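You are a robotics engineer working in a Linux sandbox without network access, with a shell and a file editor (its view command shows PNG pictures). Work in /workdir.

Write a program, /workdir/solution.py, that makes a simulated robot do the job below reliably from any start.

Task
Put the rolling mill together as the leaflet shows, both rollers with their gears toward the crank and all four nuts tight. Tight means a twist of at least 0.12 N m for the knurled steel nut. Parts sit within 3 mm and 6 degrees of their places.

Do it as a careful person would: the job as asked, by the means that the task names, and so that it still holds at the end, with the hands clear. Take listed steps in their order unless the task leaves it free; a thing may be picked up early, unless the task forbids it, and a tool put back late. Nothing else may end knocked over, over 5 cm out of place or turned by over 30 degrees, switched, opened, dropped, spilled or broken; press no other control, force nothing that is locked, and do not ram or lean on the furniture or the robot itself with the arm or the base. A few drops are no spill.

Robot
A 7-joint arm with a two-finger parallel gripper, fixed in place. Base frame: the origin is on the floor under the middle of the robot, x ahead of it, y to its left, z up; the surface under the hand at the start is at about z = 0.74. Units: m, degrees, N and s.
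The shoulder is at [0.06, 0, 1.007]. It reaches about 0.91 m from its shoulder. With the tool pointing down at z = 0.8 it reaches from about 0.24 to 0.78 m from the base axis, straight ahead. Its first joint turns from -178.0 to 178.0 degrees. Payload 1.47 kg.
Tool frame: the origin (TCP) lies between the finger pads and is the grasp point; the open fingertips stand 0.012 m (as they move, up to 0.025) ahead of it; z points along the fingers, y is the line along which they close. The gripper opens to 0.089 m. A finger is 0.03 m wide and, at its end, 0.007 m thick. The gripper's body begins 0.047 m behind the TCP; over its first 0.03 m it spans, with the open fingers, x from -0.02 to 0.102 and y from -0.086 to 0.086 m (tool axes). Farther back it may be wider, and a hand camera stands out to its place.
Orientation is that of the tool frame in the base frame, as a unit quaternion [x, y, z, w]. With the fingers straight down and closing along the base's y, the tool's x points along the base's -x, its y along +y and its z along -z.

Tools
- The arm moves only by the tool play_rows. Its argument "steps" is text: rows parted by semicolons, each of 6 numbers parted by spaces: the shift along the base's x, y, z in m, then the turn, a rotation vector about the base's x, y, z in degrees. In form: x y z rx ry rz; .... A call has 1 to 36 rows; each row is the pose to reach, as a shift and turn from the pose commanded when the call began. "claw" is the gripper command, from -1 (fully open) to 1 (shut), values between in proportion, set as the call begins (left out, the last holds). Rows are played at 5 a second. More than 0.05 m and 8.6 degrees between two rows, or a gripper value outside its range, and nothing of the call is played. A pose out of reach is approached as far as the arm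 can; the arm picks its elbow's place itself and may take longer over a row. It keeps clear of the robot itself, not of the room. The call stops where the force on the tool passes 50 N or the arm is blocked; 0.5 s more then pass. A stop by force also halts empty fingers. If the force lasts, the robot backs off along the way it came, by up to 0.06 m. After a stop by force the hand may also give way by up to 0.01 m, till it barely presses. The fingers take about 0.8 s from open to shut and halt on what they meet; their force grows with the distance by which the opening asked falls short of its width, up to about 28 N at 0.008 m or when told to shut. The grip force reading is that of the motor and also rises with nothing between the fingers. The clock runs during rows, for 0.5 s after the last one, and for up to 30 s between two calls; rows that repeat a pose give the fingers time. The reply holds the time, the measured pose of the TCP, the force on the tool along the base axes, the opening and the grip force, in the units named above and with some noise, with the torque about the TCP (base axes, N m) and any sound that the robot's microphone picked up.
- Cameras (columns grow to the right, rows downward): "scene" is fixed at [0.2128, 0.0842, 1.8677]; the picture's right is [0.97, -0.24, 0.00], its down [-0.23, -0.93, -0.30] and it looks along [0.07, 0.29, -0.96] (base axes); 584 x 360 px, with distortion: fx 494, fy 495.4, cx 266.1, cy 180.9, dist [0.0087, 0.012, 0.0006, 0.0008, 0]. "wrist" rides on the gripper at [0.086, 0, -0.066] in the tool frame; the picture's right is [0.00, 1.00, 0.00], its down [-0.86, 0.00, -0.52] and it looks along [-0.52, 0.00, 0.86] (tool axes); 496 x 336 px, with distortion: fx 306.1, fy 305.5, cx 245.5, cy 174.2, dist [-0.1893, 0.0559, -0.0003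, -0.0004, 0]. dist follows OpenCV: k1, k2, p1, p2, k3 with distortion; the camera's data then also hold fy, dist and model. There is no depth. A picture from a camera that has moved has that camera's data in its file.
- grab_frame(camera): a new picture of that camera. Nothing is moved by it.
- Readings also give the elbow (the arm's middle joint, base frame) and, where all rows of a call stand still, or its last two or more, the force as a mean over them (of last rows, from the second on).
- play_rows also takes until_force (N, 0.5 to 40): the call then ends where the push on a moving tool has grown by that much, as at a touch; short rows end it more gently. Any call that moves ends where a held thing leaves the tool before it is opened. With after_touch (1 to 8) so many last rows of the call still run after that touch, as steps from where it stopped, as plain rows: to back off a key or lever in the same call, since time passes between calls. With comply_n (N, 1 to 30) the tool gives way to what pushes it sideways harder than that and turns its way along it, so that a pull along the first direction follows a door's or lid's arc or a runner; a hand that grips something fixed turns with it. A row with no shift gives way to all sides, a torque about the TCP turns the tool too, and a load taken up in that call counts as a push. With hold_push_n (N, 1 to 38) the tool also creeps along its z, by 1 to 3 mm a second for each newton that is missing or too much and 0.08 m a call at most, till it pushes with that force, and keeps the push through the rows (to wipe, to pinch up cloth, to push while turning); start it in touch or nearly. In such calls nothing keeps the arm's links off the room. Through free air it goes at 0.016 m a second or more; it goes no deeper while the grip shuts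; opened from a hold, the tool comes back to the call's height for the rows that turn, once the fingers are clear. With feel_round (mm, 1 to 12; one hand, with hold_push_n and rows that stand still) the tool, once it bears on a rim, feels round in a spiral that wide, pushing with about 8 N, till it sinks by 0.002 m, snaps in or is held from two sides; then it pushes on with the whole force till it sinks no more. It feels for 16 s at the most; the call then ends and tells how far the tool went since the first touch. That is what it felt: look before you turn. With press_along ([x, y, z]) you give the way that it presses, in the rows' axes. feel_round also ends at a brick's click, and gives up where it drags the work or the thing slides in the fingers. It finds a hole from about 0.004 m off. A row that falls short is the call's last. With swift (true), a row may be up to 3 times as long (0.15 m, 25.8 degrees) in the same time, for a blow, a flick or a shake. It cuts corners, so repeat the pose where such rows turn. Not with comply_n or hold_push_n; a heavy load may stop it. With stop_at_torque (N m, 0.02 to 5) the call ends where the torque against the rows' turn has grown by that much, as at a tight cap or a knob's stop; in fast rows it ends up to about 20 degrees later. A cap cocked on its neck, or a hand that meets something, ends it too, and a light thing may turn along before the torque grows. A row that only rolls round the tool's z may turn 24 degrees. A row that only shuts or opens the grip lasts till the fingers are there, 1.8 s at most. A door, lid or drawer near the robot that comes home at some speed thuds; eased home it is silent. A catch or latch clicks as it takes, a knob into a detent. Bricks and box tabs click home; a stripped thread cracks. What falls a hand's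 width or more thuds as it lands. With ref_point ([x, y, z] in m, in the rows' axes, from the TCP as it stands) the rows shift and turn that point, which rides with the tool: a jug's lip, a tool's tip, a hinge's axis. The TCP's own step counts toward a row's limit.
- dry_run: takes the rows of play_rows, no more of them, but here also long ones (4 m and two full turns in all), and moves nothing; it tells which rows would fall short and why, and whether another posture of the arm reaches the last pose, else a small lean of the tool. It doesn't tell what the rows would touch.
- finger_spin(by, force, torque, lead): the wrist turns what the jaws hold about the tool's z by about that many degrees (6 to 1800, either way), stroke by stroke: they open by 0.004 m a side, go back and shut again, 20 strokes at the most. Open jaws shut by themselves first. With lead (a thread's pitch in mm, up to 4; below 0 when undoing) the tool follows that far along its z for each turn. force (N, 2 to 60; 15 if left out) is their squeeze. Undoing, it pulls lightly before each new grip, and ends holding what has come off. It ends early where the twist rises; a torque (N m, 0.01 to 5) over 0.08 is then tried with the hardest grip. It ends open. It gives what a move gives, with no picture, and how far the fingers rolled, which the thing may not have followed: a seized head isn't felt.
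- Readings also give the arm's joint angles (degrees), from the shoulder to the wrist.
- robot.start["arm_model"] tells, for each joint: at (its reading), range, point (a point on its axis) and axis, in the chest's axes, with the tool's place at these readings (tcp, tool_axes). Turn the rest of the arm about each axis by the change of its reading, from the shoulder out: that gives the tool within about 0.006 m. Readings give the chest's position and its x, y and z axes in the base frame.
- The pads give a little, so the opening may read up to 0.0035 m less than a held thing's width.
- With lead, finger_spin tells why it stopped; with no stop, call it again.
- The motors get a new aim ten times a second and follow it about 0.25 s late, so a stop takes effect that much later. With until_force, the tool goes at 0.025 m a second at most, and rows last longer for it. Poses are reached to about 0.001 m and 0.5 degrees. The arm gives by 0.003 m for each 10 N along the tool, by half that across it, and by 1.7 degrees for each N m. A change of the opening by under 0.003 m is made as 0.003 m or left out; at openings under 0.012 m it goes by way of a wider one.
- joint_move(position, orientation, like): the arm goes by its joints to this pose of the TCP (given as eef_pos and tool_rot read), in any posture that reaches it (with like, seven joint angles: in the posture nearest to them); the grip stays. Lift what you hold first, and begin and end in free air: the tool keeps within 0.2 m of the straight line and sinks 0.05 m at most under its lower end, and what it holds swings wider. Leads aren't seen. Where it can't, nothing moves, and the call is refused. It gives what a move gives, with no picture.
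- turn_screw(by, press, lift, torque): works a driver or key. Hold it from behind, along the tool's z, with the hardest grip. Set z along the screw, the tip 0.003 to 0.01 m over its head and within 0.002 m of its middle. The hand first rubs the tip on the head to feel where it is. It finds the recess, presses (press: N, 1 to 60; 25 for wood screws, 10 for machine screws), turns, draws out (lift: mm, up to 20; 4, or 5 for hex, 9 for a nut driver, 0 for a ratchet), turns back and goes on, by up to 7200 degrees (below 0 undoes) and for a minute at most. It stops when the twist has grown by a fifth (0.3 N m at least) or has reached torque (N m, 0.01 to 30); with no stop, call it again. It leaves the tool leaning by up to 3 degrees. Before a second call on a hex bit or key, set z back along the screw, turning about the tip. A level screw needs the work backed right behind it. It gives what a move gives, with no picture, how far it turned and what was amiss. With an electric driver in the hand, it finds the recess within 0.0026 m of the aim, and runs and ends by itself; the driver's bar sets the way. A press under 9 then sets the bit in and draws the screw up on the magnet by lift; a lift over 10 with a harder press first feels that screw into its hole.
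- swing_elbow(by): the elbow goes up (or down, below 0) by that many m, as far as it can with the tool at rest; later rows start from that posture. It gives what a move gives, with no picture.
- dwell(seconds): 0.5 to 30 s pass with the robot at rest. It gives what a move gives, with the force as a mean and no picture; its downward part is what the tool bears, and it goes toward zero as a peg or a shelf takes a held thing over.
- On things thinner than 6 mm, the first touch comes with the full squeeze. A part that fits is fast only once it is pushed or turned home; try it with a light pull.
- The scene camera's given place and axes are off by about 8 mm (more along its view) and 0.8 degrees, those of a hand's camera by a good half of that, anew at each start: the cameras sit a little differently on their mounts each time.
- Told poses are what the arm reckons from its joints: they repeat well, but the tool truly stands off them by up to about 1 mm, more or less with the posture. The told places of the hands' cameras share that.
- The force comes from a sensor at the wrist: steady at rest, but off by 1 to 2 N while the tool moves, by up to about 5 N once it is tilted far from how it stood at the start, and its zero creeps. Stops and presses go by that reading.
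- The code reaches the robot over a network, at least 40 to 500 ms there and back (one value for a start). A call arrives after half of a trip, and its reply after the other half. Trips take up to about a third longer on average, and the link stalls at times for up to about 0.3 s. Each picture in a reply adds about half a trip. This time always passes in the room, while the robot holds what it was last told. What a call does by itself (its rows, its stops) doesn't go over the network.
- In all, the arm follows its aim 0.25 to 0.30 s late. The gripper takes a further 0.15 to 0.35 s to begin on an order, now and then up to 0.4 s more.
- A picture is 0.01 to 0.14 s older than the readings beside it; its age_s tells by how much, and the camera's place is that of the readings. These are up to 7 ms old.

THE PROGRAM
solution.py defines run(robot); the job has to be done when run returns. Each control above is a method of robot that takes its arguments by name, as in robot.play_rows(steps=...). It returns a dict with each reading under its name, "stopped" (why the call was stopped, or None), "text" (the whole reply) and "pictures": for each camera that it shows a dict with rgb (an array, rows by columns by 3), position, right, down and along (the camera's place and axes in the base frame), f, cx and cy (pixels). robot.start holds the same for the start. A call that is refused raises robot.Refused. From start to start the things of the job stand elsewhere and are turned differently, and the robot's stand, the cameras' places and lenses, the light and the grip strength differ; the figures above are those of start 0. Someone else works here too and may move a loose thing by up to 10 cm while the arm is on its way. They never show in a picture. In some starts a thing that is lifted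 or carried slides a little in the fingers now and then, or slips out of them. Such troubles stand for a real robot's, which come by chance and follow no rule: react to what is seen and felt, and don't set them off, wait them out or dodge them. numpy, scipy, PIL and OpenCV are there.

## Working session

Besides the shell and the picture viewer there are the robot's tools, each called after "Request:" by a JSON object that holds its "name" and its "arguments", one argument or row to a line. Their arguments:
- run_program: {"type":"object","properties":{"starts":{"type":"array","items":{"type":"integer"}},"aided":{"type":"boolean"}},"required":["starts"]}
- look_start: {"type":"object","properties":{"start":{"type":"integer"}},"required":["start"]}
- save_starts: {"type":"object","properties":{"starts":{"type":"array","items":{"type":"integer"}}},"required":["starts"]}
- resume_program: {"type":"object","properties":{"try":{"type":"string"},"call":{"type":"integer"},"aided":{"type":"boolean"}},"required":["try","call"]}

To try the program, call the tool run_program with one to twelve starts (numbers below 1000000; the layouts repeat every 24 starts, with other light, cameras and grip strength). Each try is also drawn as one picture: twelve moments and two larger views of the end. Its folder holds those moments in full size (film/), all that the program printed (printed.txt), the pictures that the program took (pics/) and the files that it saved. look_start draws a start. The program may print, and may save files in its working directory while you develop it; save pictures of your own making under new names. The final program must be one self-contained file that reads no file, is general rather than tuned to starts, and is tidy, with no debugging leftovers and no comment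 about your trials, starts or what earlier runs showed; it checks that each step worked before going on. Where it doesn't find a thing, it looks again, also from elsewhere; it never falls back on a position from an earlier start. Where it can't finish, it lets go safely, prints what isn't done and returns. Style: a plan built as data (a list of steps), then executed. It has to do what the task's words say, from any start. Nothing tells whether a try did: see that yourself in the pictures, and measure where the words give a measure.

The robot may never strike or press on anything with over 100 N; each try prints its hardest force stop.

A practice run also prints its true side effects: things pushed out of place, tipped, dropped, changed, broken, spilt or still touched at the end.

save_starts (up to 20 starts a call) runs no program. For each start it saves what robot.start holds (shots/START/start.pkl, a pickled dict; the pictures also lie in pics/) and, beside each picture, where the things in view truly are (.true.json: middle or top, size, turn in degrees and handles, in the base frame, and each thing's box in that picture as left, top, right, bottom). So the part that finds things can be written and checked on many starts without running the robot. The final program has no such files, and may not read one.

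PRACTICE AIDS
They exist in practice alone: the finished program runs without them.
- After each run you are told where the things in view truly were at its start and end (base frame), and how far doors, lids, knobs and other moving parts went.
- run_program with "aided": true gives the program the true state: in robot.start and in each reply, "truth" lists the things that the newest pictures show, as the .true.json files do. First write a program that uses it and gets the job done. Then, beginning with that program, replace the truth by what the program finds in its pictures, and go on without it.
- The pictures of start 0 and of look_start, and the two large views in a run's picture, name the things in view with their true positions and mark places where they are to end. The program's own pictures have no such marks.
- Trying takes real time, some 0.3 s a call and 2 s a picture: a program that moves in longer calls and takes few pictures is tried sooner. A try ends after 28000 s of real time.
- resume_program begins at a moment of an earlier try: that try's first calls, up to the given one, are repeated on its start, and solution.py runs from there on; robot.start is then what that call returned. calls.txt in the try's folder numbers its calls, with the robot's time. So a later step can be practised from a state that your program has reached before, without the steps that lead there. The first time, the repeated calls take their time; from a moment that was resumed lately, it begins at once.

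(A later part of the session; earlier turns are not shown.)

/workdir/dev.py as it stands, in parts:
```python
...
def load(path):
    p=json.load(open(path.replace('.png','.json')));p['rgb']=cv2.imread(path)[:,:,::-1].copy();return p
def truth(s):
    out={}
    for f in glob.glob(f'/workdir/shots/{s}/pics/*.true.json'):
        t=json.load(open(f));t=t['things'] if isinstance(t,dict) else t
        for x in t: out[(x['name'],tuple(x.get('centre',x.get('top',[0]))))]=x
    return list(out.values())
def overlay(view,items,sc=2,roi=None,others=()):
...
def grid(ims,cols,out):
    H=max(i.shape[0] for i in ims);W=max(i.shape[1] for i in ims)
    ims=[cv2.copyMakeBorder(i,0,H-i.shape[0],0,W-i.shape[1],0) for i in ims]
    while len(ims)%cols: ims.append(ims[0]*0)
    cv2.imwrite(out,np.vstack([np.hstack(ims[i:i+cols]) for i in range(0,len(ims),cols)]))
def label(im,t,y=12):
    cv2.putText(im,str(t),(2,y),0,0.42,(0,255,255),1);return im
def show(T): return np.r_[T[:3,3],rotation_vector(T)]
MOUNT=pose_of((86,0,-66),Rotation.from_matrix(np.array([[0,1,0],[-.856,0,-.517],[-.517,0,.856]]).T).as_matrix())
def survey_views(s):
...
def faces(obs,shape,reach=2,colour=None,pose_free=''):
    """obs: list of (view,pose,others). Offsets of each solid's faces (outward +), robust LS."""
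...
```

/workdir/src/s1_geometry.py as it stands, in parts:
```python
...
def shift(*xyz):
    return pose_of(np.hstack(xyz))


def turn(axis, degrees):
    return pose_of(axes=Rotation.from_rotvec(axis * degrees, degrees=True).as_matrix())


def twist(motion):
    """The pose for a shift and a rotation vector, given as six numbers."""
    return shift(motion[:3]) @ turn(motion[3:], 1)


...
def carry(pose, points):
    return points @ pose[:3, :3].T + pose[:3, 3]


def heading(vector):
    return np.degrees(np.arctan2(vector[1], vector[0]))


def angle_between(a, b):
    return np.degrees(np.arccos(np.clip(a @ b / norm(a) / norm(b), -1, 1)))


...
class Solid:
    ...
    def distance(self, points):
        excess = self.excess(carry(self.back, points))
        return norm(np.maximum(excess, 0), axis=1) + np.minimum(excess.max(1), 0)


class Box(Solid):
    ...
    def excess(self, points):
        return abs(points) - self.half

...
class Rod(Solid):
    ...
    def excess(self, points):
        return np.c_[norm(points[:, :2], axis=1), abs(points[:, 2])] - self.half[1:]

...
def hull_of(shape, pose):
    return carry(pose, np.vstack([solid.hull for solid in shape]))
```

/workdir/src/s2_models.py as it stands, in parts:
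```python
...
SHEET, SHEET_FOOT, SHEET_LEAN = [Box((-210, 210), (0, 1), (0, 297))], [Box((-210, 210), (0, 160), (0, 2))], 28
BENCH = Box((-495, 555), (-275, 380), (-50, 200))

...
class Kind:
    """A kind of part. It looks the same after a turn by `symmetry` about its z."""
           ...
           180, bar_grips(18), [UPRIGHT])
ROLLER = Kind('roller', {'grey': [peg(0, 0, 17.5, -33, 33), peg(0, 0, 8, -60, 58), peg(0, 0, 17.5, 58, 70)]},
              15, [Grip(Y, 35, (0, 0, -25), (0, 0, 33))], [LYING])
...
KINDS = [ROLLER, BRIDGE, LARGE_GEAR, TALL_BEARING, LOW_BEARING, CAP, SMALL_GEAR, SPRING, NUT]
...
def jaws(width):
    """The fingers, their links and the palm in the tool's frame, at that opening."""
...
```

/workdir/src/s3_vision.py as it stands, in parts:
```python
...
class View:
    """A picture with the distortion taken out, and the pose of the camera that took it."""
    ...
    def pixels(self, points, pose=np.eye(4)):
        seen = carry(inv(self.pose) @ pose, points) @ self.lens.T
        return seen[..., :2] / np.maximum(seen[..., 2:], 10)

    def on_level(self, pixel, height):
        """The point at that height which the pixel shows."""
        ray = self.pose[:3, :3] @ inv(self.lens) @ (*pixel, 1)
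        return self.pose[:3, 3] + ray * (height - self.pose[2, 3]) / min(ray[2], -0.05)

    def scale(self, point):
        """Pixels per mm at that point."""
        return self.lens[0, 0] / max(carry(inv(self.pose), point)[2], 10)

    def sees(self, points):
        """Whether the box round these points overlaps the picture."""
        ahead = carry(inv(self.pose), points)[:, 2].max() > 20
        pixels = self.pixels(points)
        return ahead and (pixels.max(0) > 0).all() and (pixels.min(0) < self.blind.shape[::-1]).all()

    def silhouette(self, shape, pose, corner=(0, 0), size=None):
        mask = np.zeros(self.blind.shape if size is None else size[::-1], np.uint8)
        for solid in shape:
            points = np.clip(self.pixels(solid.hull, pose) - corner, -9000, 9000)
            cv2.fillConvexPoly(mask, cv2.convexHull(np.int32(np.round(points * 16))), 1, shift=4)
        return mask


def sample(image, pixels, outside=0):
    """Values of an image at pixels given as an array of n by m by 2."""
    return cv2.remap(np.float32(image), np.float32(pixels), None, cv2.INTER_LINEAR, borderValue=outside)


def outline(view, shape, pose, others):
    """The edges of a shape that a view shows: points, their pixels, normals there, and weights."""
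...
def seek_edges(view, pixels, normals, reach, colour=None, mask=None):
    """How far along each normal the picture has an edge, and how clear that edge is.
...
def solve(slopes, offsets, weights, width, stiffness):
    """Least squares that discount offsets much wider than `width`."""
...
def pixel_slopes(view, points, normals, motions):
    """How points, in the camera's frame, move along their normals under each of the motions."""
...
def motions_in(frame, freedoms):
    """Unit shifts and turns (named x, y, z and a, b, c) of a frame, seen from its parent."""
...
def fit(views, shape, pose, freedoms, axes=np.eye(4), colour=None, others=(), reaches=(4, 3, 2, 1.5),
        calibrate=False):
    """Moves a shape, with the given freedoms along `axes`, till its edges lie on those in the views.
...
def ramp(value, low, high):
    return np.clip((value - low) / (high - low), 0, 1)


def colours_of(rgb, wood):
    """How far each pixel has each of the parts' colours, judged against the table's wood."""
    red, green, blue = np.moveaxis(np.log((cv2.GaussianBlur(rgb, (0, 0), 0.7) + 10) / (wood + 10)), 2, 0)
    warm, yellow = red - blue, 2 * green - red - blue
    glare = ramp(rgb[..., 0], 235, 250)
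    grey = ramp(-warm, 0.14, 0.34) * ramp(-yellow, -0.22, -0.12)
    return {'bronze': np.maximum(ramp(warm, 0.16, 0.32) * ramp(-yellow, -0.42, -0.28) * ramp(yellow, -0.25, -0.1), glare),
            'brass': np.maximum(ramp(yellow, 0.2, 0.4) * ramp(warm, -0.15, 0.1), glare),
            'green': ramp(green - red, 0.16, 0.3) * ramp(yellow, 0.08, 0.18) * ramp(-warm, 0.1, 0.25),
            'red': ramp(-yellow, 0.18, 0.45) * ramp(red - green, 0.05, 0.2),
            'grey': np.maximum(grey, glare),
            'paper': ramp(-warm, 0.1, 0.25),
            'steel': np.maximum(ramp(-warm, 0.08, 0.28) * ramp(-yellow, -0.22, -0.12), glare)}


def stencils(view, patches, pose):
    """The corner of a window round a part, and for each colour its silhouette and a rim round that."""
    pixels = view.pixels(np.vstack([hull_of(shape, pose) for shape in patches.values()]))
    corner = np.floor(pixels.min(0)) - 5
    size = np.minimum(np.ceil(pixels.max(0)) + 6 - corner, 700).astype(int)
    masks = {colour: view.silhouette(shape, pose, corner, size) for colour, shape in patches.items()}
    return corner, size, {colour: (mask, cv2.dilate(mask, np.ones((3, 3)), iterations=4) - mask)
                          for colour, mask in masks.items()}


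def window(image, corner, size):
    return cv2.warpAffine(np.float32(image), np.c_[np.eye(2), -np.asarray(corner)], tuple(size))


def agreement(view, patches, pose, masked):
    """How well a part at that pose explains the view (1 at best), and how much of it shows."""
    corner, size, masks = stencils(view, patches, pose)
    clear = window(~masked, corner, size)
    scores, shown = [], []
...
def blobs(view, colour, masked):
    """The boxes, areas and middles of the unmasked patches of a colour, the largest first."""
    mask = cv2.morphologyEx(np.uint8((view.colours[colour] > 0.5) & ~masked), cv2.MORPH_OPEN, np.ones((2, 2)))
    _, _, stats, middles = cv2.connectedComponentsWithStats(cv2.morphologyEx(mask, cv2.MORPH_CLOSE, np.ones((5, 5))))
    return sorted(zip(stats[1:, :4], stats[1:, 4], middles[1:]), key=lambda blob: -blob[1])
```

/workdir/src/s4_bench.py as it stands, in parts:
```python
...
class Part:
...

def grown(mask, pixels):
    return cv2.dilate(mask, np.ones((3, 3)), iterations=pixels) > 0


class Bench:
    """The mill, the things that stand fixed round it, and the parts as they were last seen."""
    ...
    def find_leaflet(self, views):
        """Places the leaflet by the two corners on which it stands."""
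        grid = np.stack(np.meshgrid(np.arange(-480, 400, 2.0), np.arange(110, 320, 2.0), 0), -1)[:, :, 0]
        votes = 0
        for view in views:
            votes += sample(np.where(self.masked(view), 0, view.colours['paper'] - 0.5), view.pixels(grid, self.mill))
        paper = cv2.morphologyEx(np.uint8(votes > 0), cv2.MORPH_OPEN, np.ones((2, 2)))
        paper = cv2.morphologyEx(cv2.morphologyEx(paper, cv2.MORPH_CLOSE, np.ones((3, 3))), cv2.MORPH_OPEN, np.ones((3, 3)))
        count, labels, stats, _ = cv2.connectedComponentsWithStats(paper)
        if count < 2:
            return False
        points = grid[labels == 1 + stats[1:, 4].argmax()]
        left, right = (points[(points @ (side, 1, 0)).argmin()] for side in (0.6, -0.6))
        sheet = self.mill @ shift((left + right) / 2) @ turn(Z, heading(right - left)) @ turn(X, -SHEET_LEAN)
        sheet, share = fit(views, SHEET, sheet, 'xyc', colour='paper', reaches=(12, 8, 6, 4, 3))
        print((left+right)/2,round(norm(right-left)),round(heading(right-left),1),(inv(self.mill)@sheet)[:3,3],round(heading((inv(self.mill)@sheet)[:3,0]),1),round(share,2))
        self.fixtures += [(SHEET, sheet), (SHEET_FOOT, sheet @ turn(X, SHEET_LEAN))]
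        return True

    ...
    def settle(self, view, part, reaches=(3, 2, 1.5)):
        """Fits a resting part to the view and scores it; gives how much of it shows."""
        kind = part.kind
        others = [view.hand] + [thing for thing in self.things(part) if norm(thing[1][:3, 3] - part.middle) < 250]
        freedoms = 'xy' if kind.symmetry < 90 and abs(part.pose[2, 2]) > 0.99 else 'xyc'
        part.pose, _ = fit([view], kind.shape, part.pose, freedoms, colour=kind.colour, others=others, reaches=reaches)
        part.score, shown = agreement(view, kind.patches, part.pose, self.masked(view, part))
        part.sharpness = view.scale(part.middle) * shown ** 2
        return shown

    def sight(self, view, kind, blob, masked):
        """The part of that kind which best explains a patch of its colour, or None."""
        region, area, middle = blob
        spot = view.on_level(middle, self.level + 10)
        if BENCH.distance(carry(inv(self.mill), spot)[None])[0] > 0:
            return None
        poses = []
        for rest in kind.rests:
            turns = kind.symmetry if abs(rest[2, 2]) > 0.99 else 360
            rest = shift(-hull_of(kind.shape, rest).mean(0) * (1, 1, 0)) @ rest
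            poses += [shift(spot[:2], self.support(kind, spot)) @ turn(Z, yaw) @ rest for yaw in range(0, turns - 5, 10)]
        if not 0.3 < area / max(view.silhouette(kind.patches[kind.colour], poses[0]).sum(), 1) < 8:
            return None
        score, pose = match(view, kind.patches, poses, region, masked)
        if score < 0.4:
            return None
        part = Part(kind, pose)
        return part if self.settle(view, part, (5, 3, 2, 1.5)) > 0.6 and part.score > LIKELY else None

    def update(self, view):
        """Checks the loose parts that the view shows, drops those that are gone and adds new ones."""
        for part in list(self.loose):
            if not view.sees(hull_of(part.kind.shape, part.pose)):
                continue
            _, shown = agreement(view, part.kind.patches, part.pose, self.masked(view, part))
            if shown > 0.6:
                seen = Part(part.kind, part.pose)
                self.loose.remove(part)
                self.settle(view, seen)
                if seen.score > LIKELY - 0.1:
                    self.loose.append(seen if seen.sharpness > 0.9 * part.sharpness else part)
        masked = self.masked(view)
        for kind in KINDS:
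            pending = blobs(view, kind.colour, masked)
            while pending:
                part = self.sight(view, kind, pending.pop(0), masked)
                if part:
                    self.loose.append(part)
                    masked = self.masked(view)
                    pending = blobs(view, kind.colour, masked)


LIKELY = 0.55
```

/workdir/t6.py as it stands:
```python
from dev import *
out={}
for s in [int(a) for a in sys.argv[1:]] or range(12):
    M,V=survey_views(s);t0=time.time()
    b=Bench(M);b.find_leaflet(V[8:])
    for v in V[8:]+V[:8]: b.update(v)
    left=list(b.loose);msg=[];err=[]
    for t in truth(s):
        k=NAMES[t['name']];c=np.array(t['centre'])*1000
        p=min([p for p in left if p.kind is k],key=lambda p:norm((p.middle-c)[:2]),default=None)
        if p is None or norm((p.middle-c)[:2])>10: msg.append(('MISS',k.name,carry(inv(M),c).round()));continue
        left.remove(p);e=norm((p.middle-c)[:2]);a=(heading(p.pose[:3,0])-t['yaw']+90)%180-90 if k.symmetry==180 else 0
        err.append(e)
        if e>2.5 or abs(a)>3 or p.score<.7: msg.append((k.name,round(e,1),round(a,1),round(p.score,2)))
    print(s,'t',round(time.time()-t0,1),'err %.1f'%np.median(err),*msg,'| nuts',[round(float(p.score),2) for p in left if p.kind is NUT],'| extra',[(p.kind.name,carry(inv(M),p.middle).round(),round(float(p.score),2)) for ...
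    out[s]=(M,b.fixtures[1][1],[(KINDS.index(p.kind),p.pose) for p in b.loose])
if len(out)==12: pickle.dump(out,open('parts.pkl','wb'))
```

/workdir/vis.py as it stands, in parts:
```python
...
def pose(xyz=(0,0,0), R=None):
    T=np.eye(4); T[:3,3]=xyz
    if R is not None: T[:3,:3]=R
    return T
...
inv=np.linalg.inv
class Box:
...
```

```bash
cd /workdir && cat > t7.py <<'E'
from dev import *
rows=[]
for s in (1,2,4,5,7,8,9,10):
    M,V=survey_views(s);ims=[];ms=[]
    for name,col,sz in(('steel roller','steel',(160,100)),('dark bearing cap','grey',(100,100)),('dark bearing cap','grey',(100,100)),('large gear with handle','grey',(90,100))):
        ts=[t for t in truth(s) if t['name']==name];t=ts[min(len(ts)-1,int(len(ims)==2))];c=np.array(t['centre'])*1000
        v=min(V[8:],key=lambda v:norm(v.pixels(c)-(286,160)))
        p=tuple(v.pixels(c))
        ims.append(cv2.getRectSubPix(np.uint8(np.clip(v.rgb[...,::-1]*1.2,0,255)),sz,p));ms.append(cv2.cvtColor(cv2.getRectSubPix(np.uint8(v.colours[col]*255),sz,p),cv2.COLOR_GRAY2BGR))
    rows.append(cv2.resize(np.hstack(ims+ms),None,fx=1.6,fy=1.6))
grid(rows,1,'v/a.png')
E
python3 t7.py
```

```text
(no output)
```

View /workdir/v/a.png

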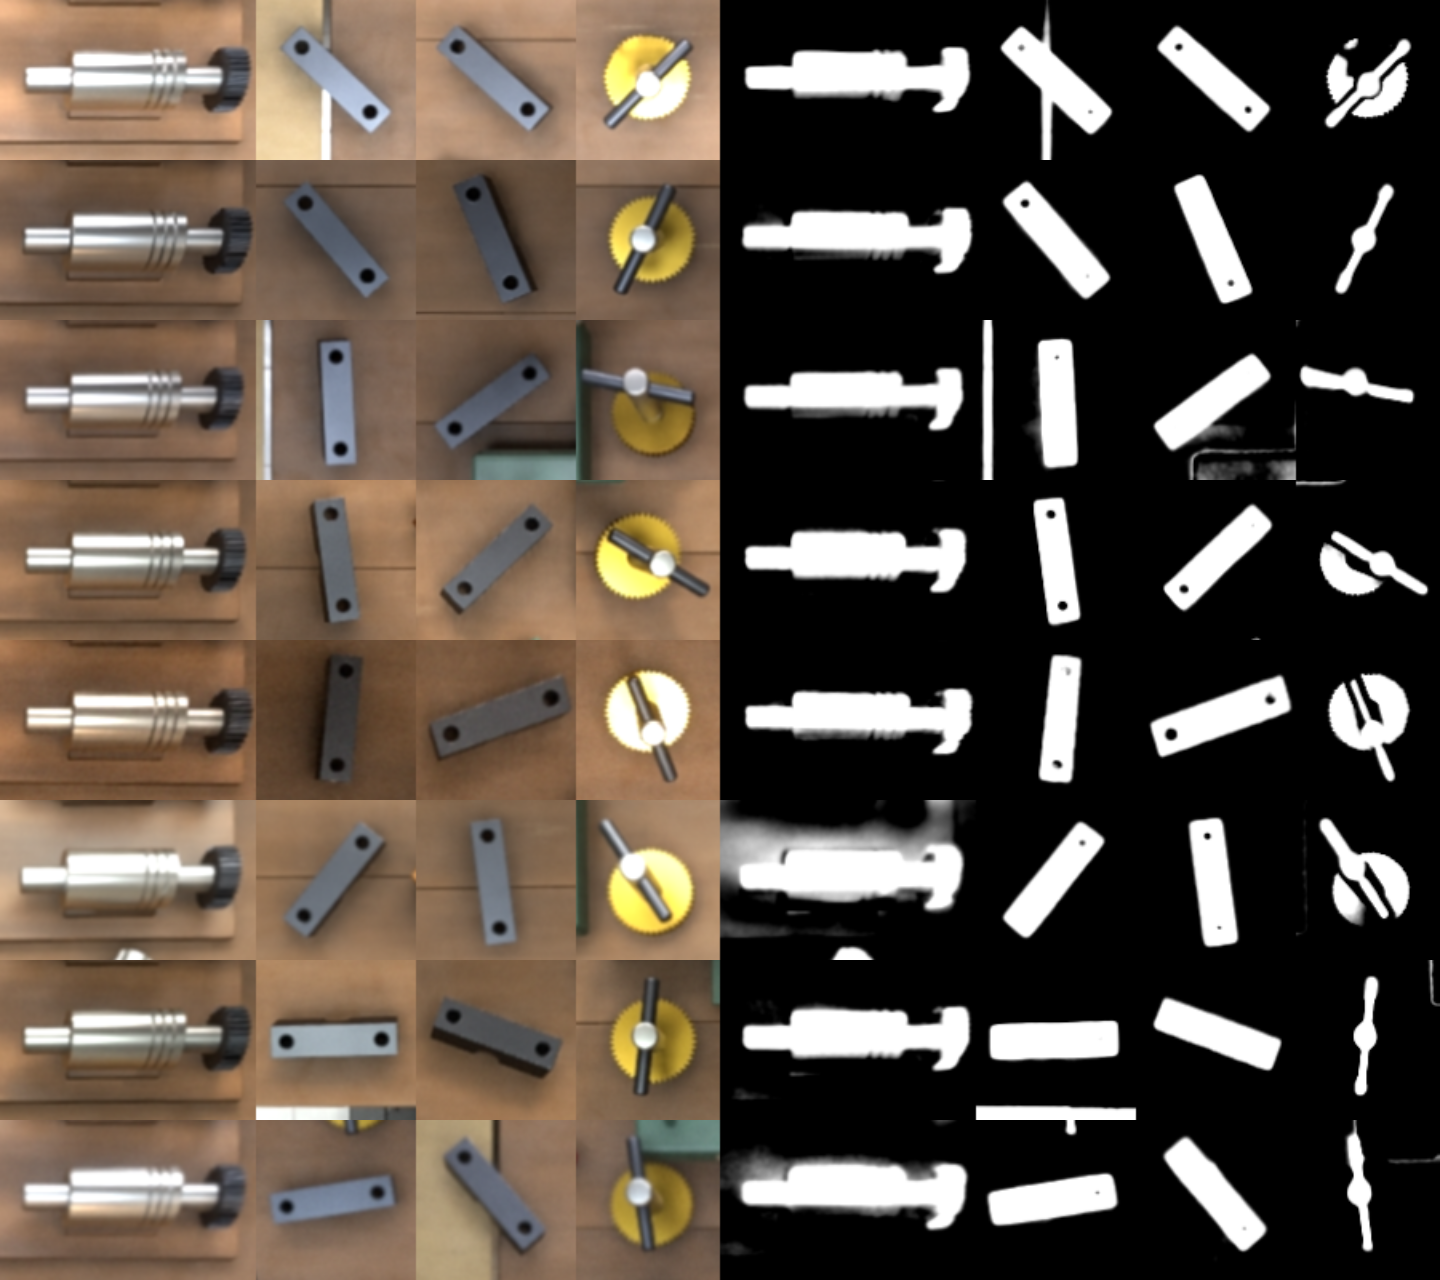

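```bash
cd /workdir && python3 - <<'E'
s=open('src/s3_vision.py').read()
s=s.replace("""            'grey': np.maximum(grey, glare),
""","""            'grey': np.maximum(grey * (1 - glare), ramp(-green, 0.65, 0.95) * ramp(-warm, -0.25, -0.1)),
""")
s=s.replace("""            'steel': np.maximum(ramp(-warm, 0.08, 0.28) * ramp(-yellow, -0.22, -0.12), glare)}""",
"""            'steel': np.maximum(ramp(-warm, 0.08, 0.28) * ramp(-yellow, -0.22, -0.12), glare)}""")
s=s.replace('''    def on_level(self, pixel, height):
        """The point at that height which the pixel shows."""
        ray = self.pose[:3, :3] @ inv(self.lens) @ (*pixel, 1)
        return self.pose[:3, 3] + ray * (height - self.pose[2, 3]) / min(ray[2], -0.05)
''','''    def on_level(self, pixels, height):
        """The points at that height which the pixels show."""
        rays = np.insert(pixels, 2, 1, axis=-1) @ (self.pose[:3, :3] @ inv(self.lens)).T
        return self.pose[:3, 3] + rays * (height - self.pose[2, 3]) / np.minimum(rays[..., 2:], -0.05)

    def slant(self, point):
        """How far from straight above the point is seen."""
        return angle_between(self.pose[:3, 3] - point, Z)
''')
open('src/s3_vision.py','w').write(s)
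s=open('src/s2_models.py').read()
s=s.replace("BENCH = Box((-495, 555), (-275, 380), (-50, 200))","BENCH = Box((-500, 560), (-262, 380), (-50, 200))")
s=s.replace("ROLLER = Kind('roller', {'grey'","ROLLER = Kind('roller', {'steel'")
open('src/s2_models.py','w').write(s)
s=open('src/s4_bench.py').read()
s=s.replace('''        sheet, share = fit(views, SHEET, sheet, 'xyc', colour='paper', reaches=(12, 8, 6, 4, 3))
        print((left+right)/2,round(norm(right-left)),round(heading(right-left),1),(inv(self.mill)@sheet)[:3,3],round(heading((inv(self.mill)@sheet)[:3,0]),1),round(share,2))
''','')
i=s.index("    def update(");j=s.index("LIKELY = 0.55")
s=s[:i]+'''    def update(self, view):
        """Checks the loose parts that the view shows, drops those that are gone and adds new ones."""
        for part in list(self.loose):
            if view.sees(hull_of(part.kind.shape, part.pose)) and view.slant(part.middle) < 50:
                self.check(view, part)
        floor = view.on_level(np.dstack(np.indices(view.blind.shape)[::-1]), self.level)
        beyond = BENCH.excess(carry(inv(self.mill @ BENCH.frame), floor)).max(2) > 0
        masked = self.masked(view) | beyond
        for kind in KINDS:
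            pending = blobs(view, kind.colour, masked)
            while pending:
                part = self.sight(view, kind, pending.pop(0), masked)
                if part:
                    self.loose.append(part)
                    masked = self.masked(view) | beyond
                    pending = blobs(view, kind.colour, masked)

    def check(self, view, part):
        """Takes a part's pose from the view if that shows it better, or forgets it if it isn't there."""
        if agreement(view, part.kind.patches, part.pose, self.masked(view, part))[1] < 0.7:
            return
        seen = Part(part.kind, part.pose)
        self.loose.remove(part)
        self.settle(view, seen)
        if seen.score > LIKELY and seen.sharpness > 0.9 * part.sharpness:
            part.pose, part.score, part.sharpness = seen.pose, seen.score, seen.sharpness
        if seen.score > (LIKELY if seen.sharpness > part.sharpness else 0.3):
            self.loose.append(part)


'''+s[j:]
s=s.replace("""        if BENCH.distance(carry(inv(self.mill), spot)[None])[0] > 0:
            return None
""","""        if view.slant(spot) > 42:
            return None
""")
s=s.replace("LIKELY = 0.55","LIKELY = 0.5")
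s=s.replace("view.scale(part.middle) * shown ** 2","view.scale(part.middle) * (shown * np.cos(np.radians(view.slant(part.middle)))) ** 2")
open('src/s4_bench.py','w').write(s)
E
sed -i 's/if e>2.5 or abs(a)>3 or p.score<.7: msg.append((k.name,round(e,1),round(a,1),round(p.score,2)))/if e>3.5 or abs(a)>3 or p.score<.62: msg.append("%s %.1f %.0f %.2f;"%(k.name,e,a,p.score))/' t6.py; python3 t6.py 2>&1 | sed 's/np.float64//g'
```

```text
0 t 6.1 err 1.2 ('MISS', 'roller', array([305.,  -7.,  24.])) roller 7.6 0 0.52; large gear 1.2 -0 0.57; | nuts [0.69, 0.52, 0.76, 0.55, 0.8, 0.7] | extra []
1 t 6.3 err 0.9 roller 6.7 0 0.67; roller 3.7 0 0.64; bridge 0.5 -1 0.56; large gear 1.0 1 0.56; | nuts [0.81, 0.6, 0.72, 0.74] | extra []
2 t 5.3 err 1.4 low bearing 2.5 -0 0.60; roller 6.8 0 0.62; roller 2.8 0 0.53; large gear 1.5 0 0.58; | nuts [0.8, 0.73, 0.77, 0.77] | extra []
3 t 5.5 err 2.0 roller 8.1 0 0.55; large gear 1.8 -0 0.55; | nuts [0.83, 0.78, 0.83, 0.85] | extra []
4 t 5.8 err 0.9 bearing cap 7.8 1 0.52; roller 1.8 0 0.59; roller 5.9 0 0.51; | nuts [0.7, 0.79, 0.79, 0.6] | extra []
5 t 5.1 err 1.0 roller 6.6 0 0.64; roller 3.9 0 0.65; large gear 1.0 -0 0.55; | nuts [0.85, 0.8, 0.81, 0.55, 0.75] | extra []
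6 t 5.7 err 1.2 roller 2.7 0 0.51; roller 1.3 0 0.59; large gear 1.5 -0 0.57; | nuts [0.75, 0.57, 0.69, 0.69, 0.73] | extra []
7 t 5.8 err 1.6 roller 7.7 0 0.66; roller 6.6 0 0.63; large gear 1.4 -0 0.52; | nuts [0.77, 0.75, 0.8, 0.8] | extra []
8 t 5.7 err 1.4 roller 6.1 0 0.56; roller 4.5 0 0.51; large gear 2.2 0 0.58; | nuts [0.75, 0.81, 0.79, 0.82] | extra []
9 t 4.9 err 1.7 tall bearing 2.0 0 0.59; roller 6.3 0 0.67; roller 4.7 0 0.64; large gear 0.7 -0 0.53; | nuts [0.8, 0.59, 0.79, 0.77, 0.64] | extra []
10 t 6.9 err 1.2 tall bearing 0.2 1 0.61; roller 6.5 0 0.58; roller 4.8 0 0.65; | nuts [0.81, 0.55, 0.69, 0.78, 0.65] | extra []
11 t 5.9 err 1.8 roller 3.5 0 0.65; roller 1.6 0 0.60; | nuts [0.74, 0.69, 0.75, 0.78] | extra []
```

```bash
cd /workdir && python3 - <<'E'
s=open('src/s3_vision.py').read()
i=s.index('def stencils(');j=s.index('def window(')
s=s[:i]+'''def stencils(view, patches, pose):
    """A window round a part, and in it for each colour the pixels that should and shouldn't have it."""
    pixels = view.pixels(np.vstack([hull_of(shape, pose) for shape in patches.values()]))
    corner = np.floor(pixels.min(0)) - 6
    size = np.minimum(np.ceil(pixels.max(0)) + 7 - corner, 700).astype(int)
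    masks, covered = {}, False
    for colour, shape in reversed(patches.items()):
        inside = view.silhouette(shape, pose, corner, size)
        masks[colour] = (inside > 0) & ~np.array(covered), grown(inside, 5) & ~grown(inside, 1)
        covered = covered | grown(inside, 1)
    return corner, size, masks


def grown(mask, pixels):
    return cv2.dilate(mask, np.ones((3, 3)), iterations=pixels) > 0


'''+s[j:]
open('src/s3_vision.py','w').write(s)
s=open('src/s4_bench.py').read()
s=s.replace('''def grown(mask, pixels):
    return cv2.dilate(mask, np.ones((3, 3)), iterations=pixels) > 0


''','')
open('src/s4_bench.py','w').write(s)
E
cat > t8.py <<'E'
from dev import *
log=pickle.load(open('runs/005_start3/log.pkl','rb'))
M,SV=survey_views(3);cal=inv(SV[0].told)@SV[0].pose
V=[View(l['pic'],cal) for l in log[:34]]
wood=np.array([98.78,80.29,65.82])
for v in V: v.colours=colours_of(v.rgb,wood); v.tool=v.told@inv(MOUNT); v.hand=(jaws(89),v.tool); v.blind|=grown(v.silhouette(*v.hand),3)
parts=[Part(KINDS[k],T) for k,T in pickle.load(open('parts.pkl','rb'))[3][2]]
parts=[p for p in parts if p.kind is not ROLLER]+[Part(ROLLER,M@shift(300,w,25)@LYING) for w in(-7,67)]
ims=[]
for kind in (ROLLER,LARGE_GEAR,SMALL_GEAR,SPRING,NUT):
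    c=[(v.scale(p.middle),i,p) for i,v in enumerate(V) for p in parts if p.kind is kind and sample(v.blind,v.pixels(hull_of(kind.shape,p.pose))[None],1).mean()<.03 and carry(inv(v.pose),p.middle)[2]>50]
    c.sort(key=lambda x:-x[0])
    for sc,i,p in c[:2 if kind is ROLLER else 3 if kind is not NUT else 5]:
        v=V[i];T=p.pose
        if kind is not ROLLER: T,_=fit([v],kind.shape,T,'xyc' if kind in(NUT,LARGE_GEAR) else 'xy',colour=kind.colour,reaches=(6,4,3,2))
        e=np.ptp(v.pixels(hull_of(kind.shape,T)),axis=0).max()+20;z=(390 if kind is ROLLER else 260)/e
        ims.append(label(overlay(v,[(kind.shape,T)],z,(*v.pixels(Part(kind,T).middle),e,e)),'%d %.1f'%(i,sc)))
ims[:2]=[cv2.resize(i,(390,390)) for i in ims[:2]];ims[2:]=[cv2.resize(i,(260,260)) for i in ims[2:]]
grid(ims[2:],7,'v/b.png');b=cv2.imread('v/b.png');grid([np.hstack(ims[:2]),b],1,'v/a.png')
E
python3 t8.py
```

```text
(no output)
```

View /workdir/v/a.png

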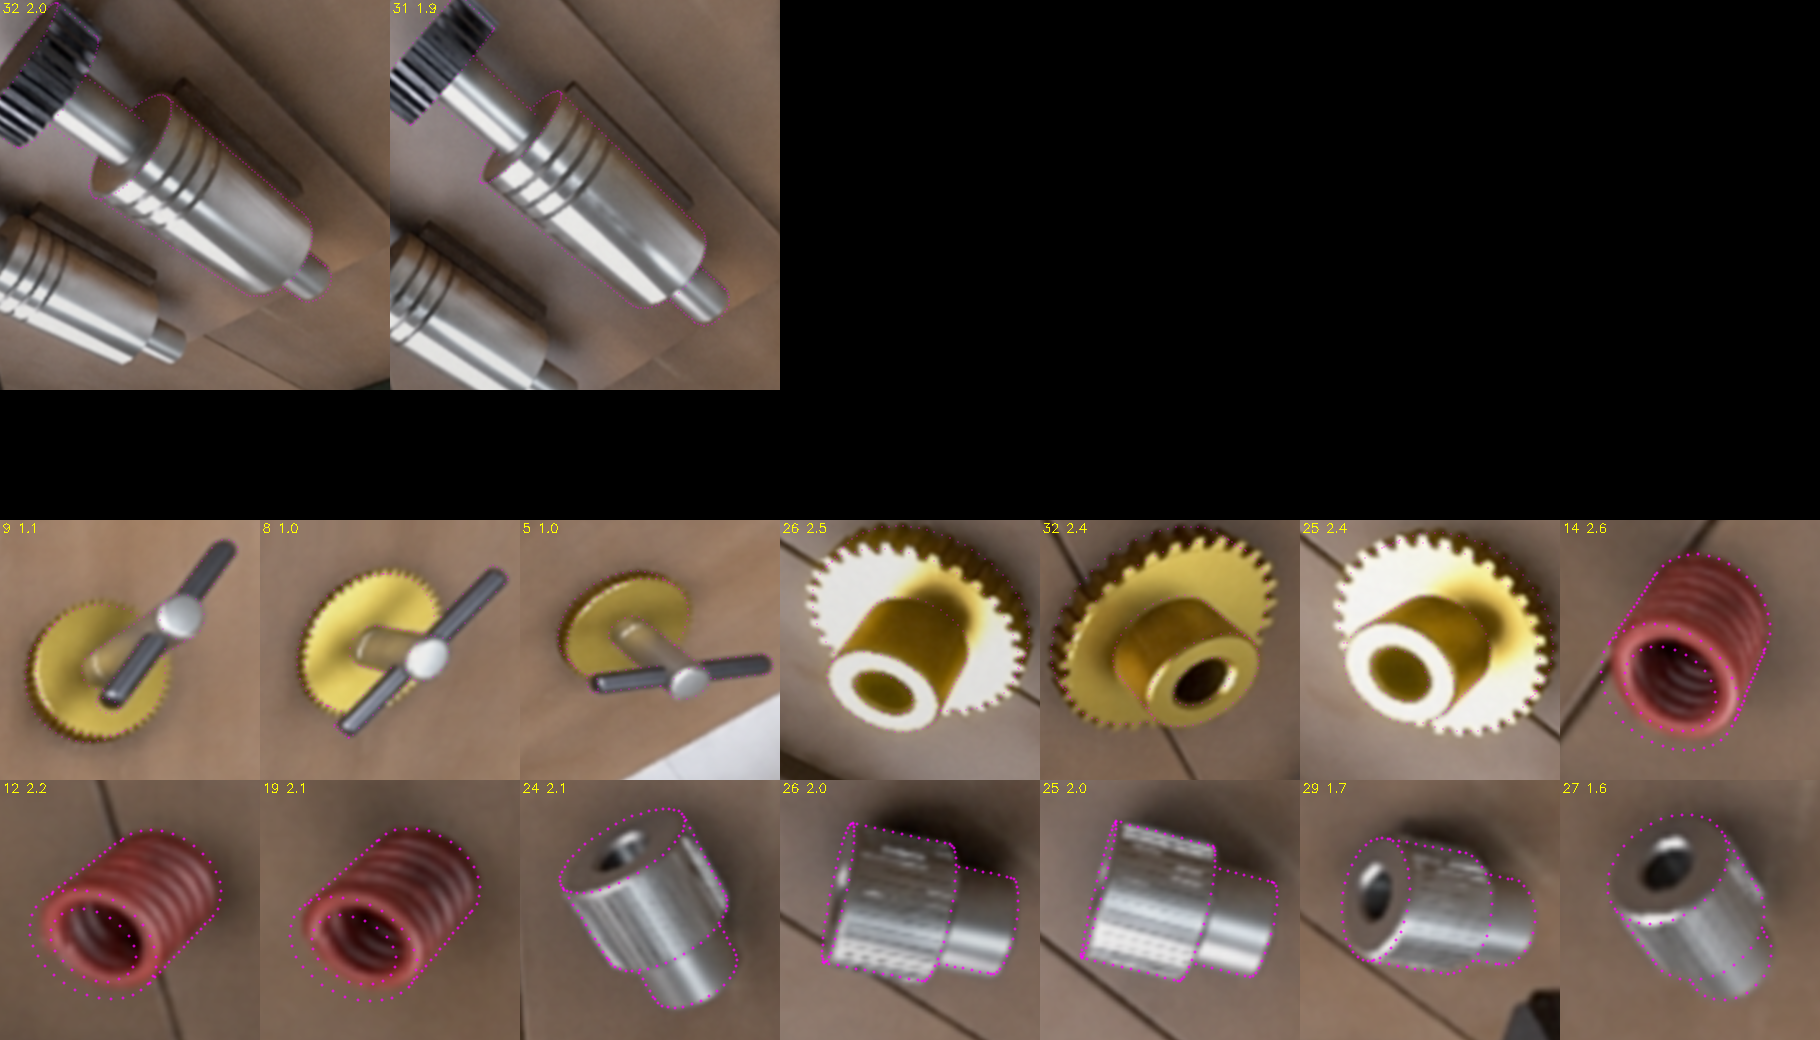

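```bash
cd /workdir && cat > t9.py <<'E'
from dev import *
def joint(V,O,reaches=(3,2,1.5,1.5),wm=1):
    for reach in reaches:
        N=3*len(O)+7;A=[];b=[];W=[]
        for v in V:
            for j,(sh,T,w0) in enumerate(O):
                if not v.sees(hull_of(sh,T)) or not w0: continue
                pts,px,n,w=outline(v,sh,T,[v.hand]+([O[0][:2]] if j else []))
                if len(pts)<20: continue
                off,cl=seek_edges(v,px,n,reach)
                S=pixel_slopes(v,carry(inv(v.pose)@T,pts),n,np.vstack([motions_in(inv(v.pose)@shift(T[:3,3]),'xycz'),-np.eye(6)]))
                J=np.zeros((len(pts),N));J[:,3*j:3*j+3]=S[:,:3];J[:,-7:]=S[:,3:]
                A.append(J);b.append(off);W.append(w*cl*w0)
        x=solve(np.vstack(A),np.concatenate(b),np.concatenate(W),reach/3,.01)
        for j,o in enumerate(O): o[1]=shift(o[1][:3,3]+[x[3*j],x[3*j+1],x[-7]])@turn(Z,x[3*j+2])@shift(-o[1][:3,3])@o[1]
        for v in V: v.pose=v.pose@twist(x[-6:])
if __name__=='__main__':
    PP=pickle.load(open('parts.pkl','rb'));res={}
    for s in range(12):
        M,V=survey_views(s);c0=inv(V[0].told)@V[0].pose
        if s==3:
            for l in pickle.load(open('runs/005_start3/log.pkl','rb'))[:34]:
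                v=View(l['pic'],c0);v.tool=v.told@inv(MOUNT); v.hand=(jaws(89),v.tool);V.append(v)
        O=[[MILL,M,.3]]+[[KINDS[k].shape,T,1] for k,T in PP[s][2] if KINDS[k] in(TALL_BEARING,LOW_BEARING,CAP,BRIDGE)]
        joint(V,O)
        cal=inv(V[0].told)@V[0].pose
        print(s,'dM',show(inv(M)@O[0][1])[[0,1,2,5]],'z %.2f'%O[0][1][2,3],'cal',show(cal),'d',show(inv(c0)@cal))
        res[s]=(O[0][1],cal)
    pickle.dump(res,open('cal2.pkl','wb'))
E
python3 t9.py; cp cal.pkl cal1.pkl; cp cal2.pkl cal.pkl
cat > t10.py <<'E'
from dev import *
PP=pickle.load(open('parts.pkl','rb'))
om=[];of=[];ok={k:[] for k in KINDS}
pad=[Box((-15,15),(44.5,51.5),(-24,12)),Box((-15,15),(-51.5,-44.5),(-24,12))]
for s in range(12):
    M,V=survey_views(s)
    om+=[(v,M,[v.hand]) for v in V[:8]];of+=[(v,v.tool,()) for v in V[:8]]
    T,sh=fit([v for v in V[:1]],pad,V[0].tool,'xyz',axes=V[0].tool);print(s,'fingers',np.mean([show(inv(v.tool)@fit([v],pad,v.tool,'xyz',axes=v.tool,reaches=(6,4,3,2))[0])[:3] for v in V[:8]],0))
    if s==3:
        for l in pickle.load(open('runs/005_start3/log.pkl','rb'))[:34]:
            v=View(l['pic'],inv(V[0].told)@V[0].pose);v.tool=v.told@inv(MOUNT); v.hand=(jaws(89),v.tool);v.colours=colours_of(v.rgb,np.array([98.78,80.29,65.82]));V.append(v)
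    for v in V: v.blind|=grown(v.silhouette(*v.hand),3)|(grown(v.silhouette(MILL,M),1)&False)
    parts=[(KINDS[k],T) for k,T in PP[s][2] if KINDS[k] is not ROLLER]+[(ROLLER,M@shift(300,w,25)@LYING) for w in(-7,67)]
    for k,T in parts:
        T=T.copy();T[2,3]+=(M[2,3]-PP[s][0][2,3])*(k is not ROLLER)
        vs=[v for v in V if v.sees(hull_of(k.shape,T))]
        T,sh=fit(vs,k.shape,T,'xyc',colour=k.colour,others=[(MILL,M)],reaches=(3,2,1.5))
        if sh>.4: ok[k]+=[(v,T,[(MILL,M)]) for v in vs if s==3 or k not in(SPRING,NUT,SMALL_GEAR)]
    for v in V[:8]: v.blind=View(load('runs/008_start0/pics/003_wrist.png')).blind
print('mill');faces(om,MILL[:3]+MILL[6:],2)
print('pad');faces(of,pad,3)
for k in KINDS: print(k.name);faces(ok[k],k.shape[:5],2,k.colour)
E
python3 t10.py | cut -c1-150
```

```text
0 dM [ 0.02 -0.06 -2.02 -0.03] z 739.41 cal [ 0.06  2.67 -6.48  0.12 -0.07  0.08] d [ 0.21  0.41  0.08  0.09 -0.05 -0.02]
1 dM [ 0.05 -0.1  -1.77  0.29] z 739.64 cal [-0.95  0.15  0.88 -0.28 -0.12  0.01] d [-0.13  0.54  0.02  0.11  0.05 -0.28]
2 dM [-0.12 -0.06 -1.75  0.25] z 739.11 cal [-4.42 -0.97  6.44 -0.33  0.32 -0.17] d [-0.2   0.3  -0.34  0.08  0.06 -0.21]
3 dM [-0.02 -0.11 -1.1  -0.08] z 739.47 cal [-4.37 -0.82 -0.49 -0.41  0.17 -0.29] d [ 0.37  0.57 -0.27  0.11 -0.08  0.07]
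4 dM [-0.01 -0.05 -1.46 -0.03] z 740.11 cal [-0.02  2.86 -5.44  0.42  0.28  0.02] d [ 0.53  0.49 -0.15  0.09 -0.11  0.04]
5 dM [-0.08 -0.04 -1.47  0.12] z 739.38 cal [ 2.04 -2.02 -4.72  0.08  0.19 -0.05] d [-0.2   0.72 -0.66  0.13  0.05 -0.11]
6 dM [ 0.08 -0.17 -1.9  -0.12] z 739.33 cal [-4.22 -1.27 10.84  0.12 -0.07 -0.09] d [ 0.56  0.18 -0.03  0.04 -0.12  0.04]
7 dM [ 0.08  0.05 -2.16 -0.02] z 739.34 cal [-0.71 -1.04  3.19 -0.1   0.25 -0.58] d [ 0.39  0.69 -0.48  0.15 -0.09 -0.03]
8 dM [-0.09 -0.04 -1.28 -0.26] z 739.42 cal [ 0.6  -2.35 -1.34 -0.31  0.5   0.44] d [ 0.62  0.56 -0.06  0.09 -0.14  0.25]
9 dM [ 0.01  0.03 -1.68 -0.08] z 738.19 cal [-3.57 -1.87  3.78  0.19 -0.29  0.36] d [ 0.65 -0.11 -0.47 -0.08 -0.13  0.04]
10 dM [-0.19  0.21 -0.94 -0.38] z 740.42 cal [-1.38  3.55 -5.76 -0.48 -0.43 -0.17] d [ 1.04  0.01 -1.   -0.   -0.2   0.42]
11 dM [-0.04 -0.04 -1.78 -0.07] z 739.25 cal [-0.68  0.18 -0.19 -0.79 -0.48  0.48] d [ 0.36  0.29 -0.24  0.07 -0.08  0.06]
0 fingers [ 0.12  0.26 -1.09]
1 fingers [-0.26  0.33 -1.28]
2 fingers [ 0.19  0.11 -0.82]
3 fingers [ 0.07  0.05 -1.38]
4 fingers [-0.    0.42 -1.21]
5 fingers [-0.13  0.14 -1.11]
6 fingers [ 0.18  0.19 -1.34]
7 fingers [ 0.04  0.39 -1.18]
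8 fingers [ 0.12  0.01 -1.5 ]
9 fingers [ 0.31  0.31 -1.01]
10 fingers [ 0.84  0.05 -1.73]
11 fingers [ 0.12  0.11 -0.97]
mill
  Box [12.5  6.5 12. ] [78.5 54.5 12. ] d(-x+x-y+y-z+z) [-0.45  0.1  -0.26  0.12  0.5  -0.46] n 19430 res 0.40
  Box [12.  6.  3.] [11.5 90.   3. ] d(-x+x-y+y-z+z) [ 0.01  0.02 -0.63 -0.14  0.94  1.58] n 7494 res 0.26
  Box [76.5 42.5 45. ] [13.5 16.5 21. ] d(-x+x-y+y-z+z) [ 0.09 -0.3   0.26 -0.27 -0.67  0.87] n 9336 res 0.87
  Rod [-45.   30.   68.5] [ 3.75  3.75 44.5 ] d(r,bot,top,x,y) [ 0.   -1.26  1.97  0.04 -0.03] n 6208 res 0.22
  Rod [45.  30.  68.5] [ 3.75  3.75 44.5 ] d(r,bot,top,x,y) [ 0.09 -1.41  1.59  0.    0.01] n 6098 res 0.27
  Rod [-45.  -30.   68.5] [ 3.75  3.75 44.5 ] d(r,bot,top,x,y) [ 0.05 -1.34  1.74  0.04  0.01] n 6259 res 0.19
  Rod [ 45.  -30.   68.5] [ 3.75  3.75 44.5 ] d(r,bot,top,x,y) [ 0.06 -1.42  1.79  0.    0.02] n 6144 res 0.18
  Rod [-45.   30.  119.5] [4.  4.  6.5] d(r,bot,top,x,y) [ 0.06 -2.4   0.09  0.09  0.31] n 2563 res 0.60
  Rod [ 45.   30.  119.5] [4.  4.  6.5] d(r,bot,top,x,y) [ 0.12 -2.48  0.11 -0.1   0.22] n 2487 res 0.55
  Rod [-45.  -30.  119.5] [4.  4.  6.5] d(r,bot,top,x,y) [ 0.03 -2.39  0.28  0.09  0.13] n 2589 res 0.58
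  Rod [ 45.  -30.  119.5] [4.  4.  6.5] d(r,bot,top,x,y) [-0.   -2.35  0.33  0.01  0.14] n 2524 res 0.70
  Rod [-45.  30. 128.] [3.   3.   0.01] d(r,bot,top,x,y) [0.08 0.   1.46 0.05 0.31] n 1152 res 0.50
  Rod [ 45.  30. 128.] [3.   3.   0.01] d(r,bot,top,x,y) [0.1  0.   1.34 0.08 0.33] n 1152 res 0.46
  Rod [-45. -30. 128.] [3.   3.   0.01] d(r,bot,top,x,y) [ 0.06  0.    1.49 -0.    0.13] n 1152 res 0.48
  Rod [ 45. -30. 128.] [3.   3.   0.01] d(r,bot,top,x,y) [ 0.07  0.    1.43 -0.04  0.  ] n 1152 res 0.47
  Rod [ 12. -74.   8.] [4.5 4.5 2. ] d(r,bot,top,x,y) [-0.34 -2.98  0.1  -0.02  0.01] n 2152 res 0.29
  Rod [12. 86.  8.] [4.5 4.5 2. ] d(r,bot,top,x,y) [-0.1  -2.37  0.28  0.04  0.33] n 2023 res 0.37
pad
  Box [ 0. 48. -6.] [15.   3.5 18. ] d(-x+x-y+y-z+z) [-0.3  -0.45 -0.07  0.83 -0.64 -1.33] n 14736 res 0.61
  Box [  0. -48.  -6.] [15.   3.5 18. ] d(-x+x-y+y-z+z) [ 2.49 -2.4   1.91 -0.93 -1.2   1.  ] n 14560 res 0.59
roller
  Rod [0. 0. 0.] [17.5 17.5 33. ] d(r,bot,top,x,y) [-0.27 -0.07 -0.24 -0.1   0.1 ] n 14485 res 0.51
  Rod [ 0.  0. -1.] [ 8.  8. 59.] d(r,bot,top,x,y) [-0.31 -0.35  0.31  0.04  0.04] n 8123 res 0.68
  Rod [ 0.  0. 64.] [17.5 17.5  6. ] d(r,bot,top,x,y) [ 0.35 -0.01  0.01  0.23  0.11] n 6240 res 0.46
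bridge
  Box [0. 0. 6.] [34. 19.  6.] d(-x+x-y+y-z+z) [-0.39 -0.2  -0.11 -0.1  -0.37 -0.23] n 11482 res 0.32
  Box [45.  0.  6.] [11. 40.  6.] d(-x+x-y+y-z+z) [-0.11 -0.2  -0.13 -0.2  -0.46 -0.15] n 11656 res 0.29
  Box [-45.   0.   6.] [11. 40.  6.] d(-x+x-y+y-z+z) [-0.15 -0.18 -0.17 -0.16 -0.4  -0.23] n 12885 res 0.28
  Rod [-45.  30.  12.] [4.6  4.6  0.01] d(r,bot,top,x,y) [ 0.01  0.    0.03 -0.04 -0.  ] n 1457 res 0.19
  Rod [45. 30. 12.] [4.6  4.6  0.01] d(r,bot,top,x,y) [-0.01  0.    0.04  0.01  0.02] n 1336 res 0.22
large gear
  Rod [0. 0. 4.] [26. 26.  4.] d(r,bot,top,x,y) [ 0.8  -0.4  -0.14 -0.01 -0.03] n 9822 res 0.47
  Rod [ 0.  0. 30.] [ 7.6  7.6 22. ] d(r,bot,top,x,y) [ 0.05 -0.52 -0.6  -0.03 -0.06] n 5482 res 0.49
  Rod [ 0.   0.  44.5] [ 4.  4. 34.] d(r,bot,top,x,y) [ 0.26 -0.44 -0.67 -0.01 -0.04] n 6096 res 0.41
tall bearing
  Box [  0.   -23.85  13.  ] [10.   16.15 13.  ] d(-x+x-y+y-z+z) [-0.05 -0.08 -0.14 -0.57 -0.47 -0.31] n 12032 res 0.33
  Box [ 0.   23.85 13.  ] [10.   16.15 13.  ] d(-x+x-y+y-z+z) [-0.05 -0.08 -0.58 -0.1  -0.37 -0.26] n 10178 res 0.33
  Box [0. 0. 9.] [10.  8.  9.] d(-x+x-y+y-z+z) [ 0.   -0.06 -0.38  0.06 -0.45  0.08] n 4350 res 0.56
  Rod [  0. -30.  26.] [4.6  4.6  0.01] d(r,bot,top,x,y) [-0.31  0.   -0.14 -0.04  0.01] n 1992 res 0.30
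  Rod [ 0. 30. 26.] [4.6  4.6  0.01] d(r,bot,top,x,y) [-0.36  0.   -0.14 -0.03 -0.  ] n 1651 res 0.27
low bearing
  Box [  0.   -23.85   8.  ] [10.   16.15  8.  ] d(-x+x-y+y-z+z) [-0.02 -0.04 -0.09 -0.54 -0.58 -0.32] n 13088 res 0.34
  Box [ 0.   23.85  8.  ] [10.   16.15  8.  ] d(-x+x-y+y-z+z) [-0.04 -0.04 -0.47 -0.03 -0.5  -0.28] n 11659 res 0.33
  Box [0. 0. 4.] [10.  8.  4.] d(-x+x-y+y-z+z) [-0.04 -0.03 -0.15 -0.62 -0.55  0.11] n 4156 res 0.44
  Rod [  0. -30.  16.] [4.6  4.6  0.01] d(r,bot,top,x,y) [-0.37  0.   -0.27  0.    0.05] n 2478 res 0.28
  Rod [ 0. 30. 16.] [4.6  4.6  0.01] d(r,bot,top,x,y) [-0.38  0.   -0.3  -0.01  0.07] n 2241 res 0.29
bearing cap
  Box [0. 0. 9.] [10. 40.  9.] d(-x+x-y+y-z+z) [-0.07 -0.14 -0.1  -0.14 -0.64 -0.21] n 20459 res 0.31
  Rod [  0. -30.  18.] [4.6  4.6  0.01] d(r,bot,top,x,y) [-0.3   0.   -0.2   0.02 -0.01] n 2153 res 0.30
  Rod [ 0. 30. 18.] [4.6  4.6  0.01] d(r,bot,top,x,y) [-0.35  0.   -0.21  0.02  0.04] n 2039 res 0.29
small gear
  Rod [0. 0. 4.] [17.5 17.5  4. ] d(r,bot,top,x,y) [ 0.18  0.3  -0.52  0.1   0.07] n 3201 res 0.61
  Rod [ 0.  0. 16.] [8.6 8.6 8. ] d(r,bot,top,x,y) [ 0.08 -0.11 -0.09 -0.05  0.07] n 2080 res 0.47
  Rod [ 0.  0. 24.] [4.4  4.4  0.01] d(r,bot,top,x,y) [ 0.17  0.   -0.19  0.03 -0.14] n 603 res 0.67
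spring
  Rod [ 0.  0. 10.] [ 7.5  7.5 10. ] d(r,bot,top,x,y) [-0.27 -0.74 -0.61 -0.07  0.03] n 3939 res 0.38
  Rod [ 0.  0. 20.] [5.   5.   0.01] d(r,bot,top,x,y) [-0.16  0.   -0.71  0.17  0.02] n 1229 res 0.31
nut
  Rod [0.   0.   5.25] [7.5  7.5  5.25] d(r,bot,top,x,y) [-0.03  0.02  0.56  0.12  0.1 ] n 1491 res 0.67
  Rod [ 0.  0. 18.] [10.5 10.5  7.5] d(r,bot,top,x,y) [ 0.15 -0.17 -0.25 -0.01 -0.07] n 2846 res 0.50
```

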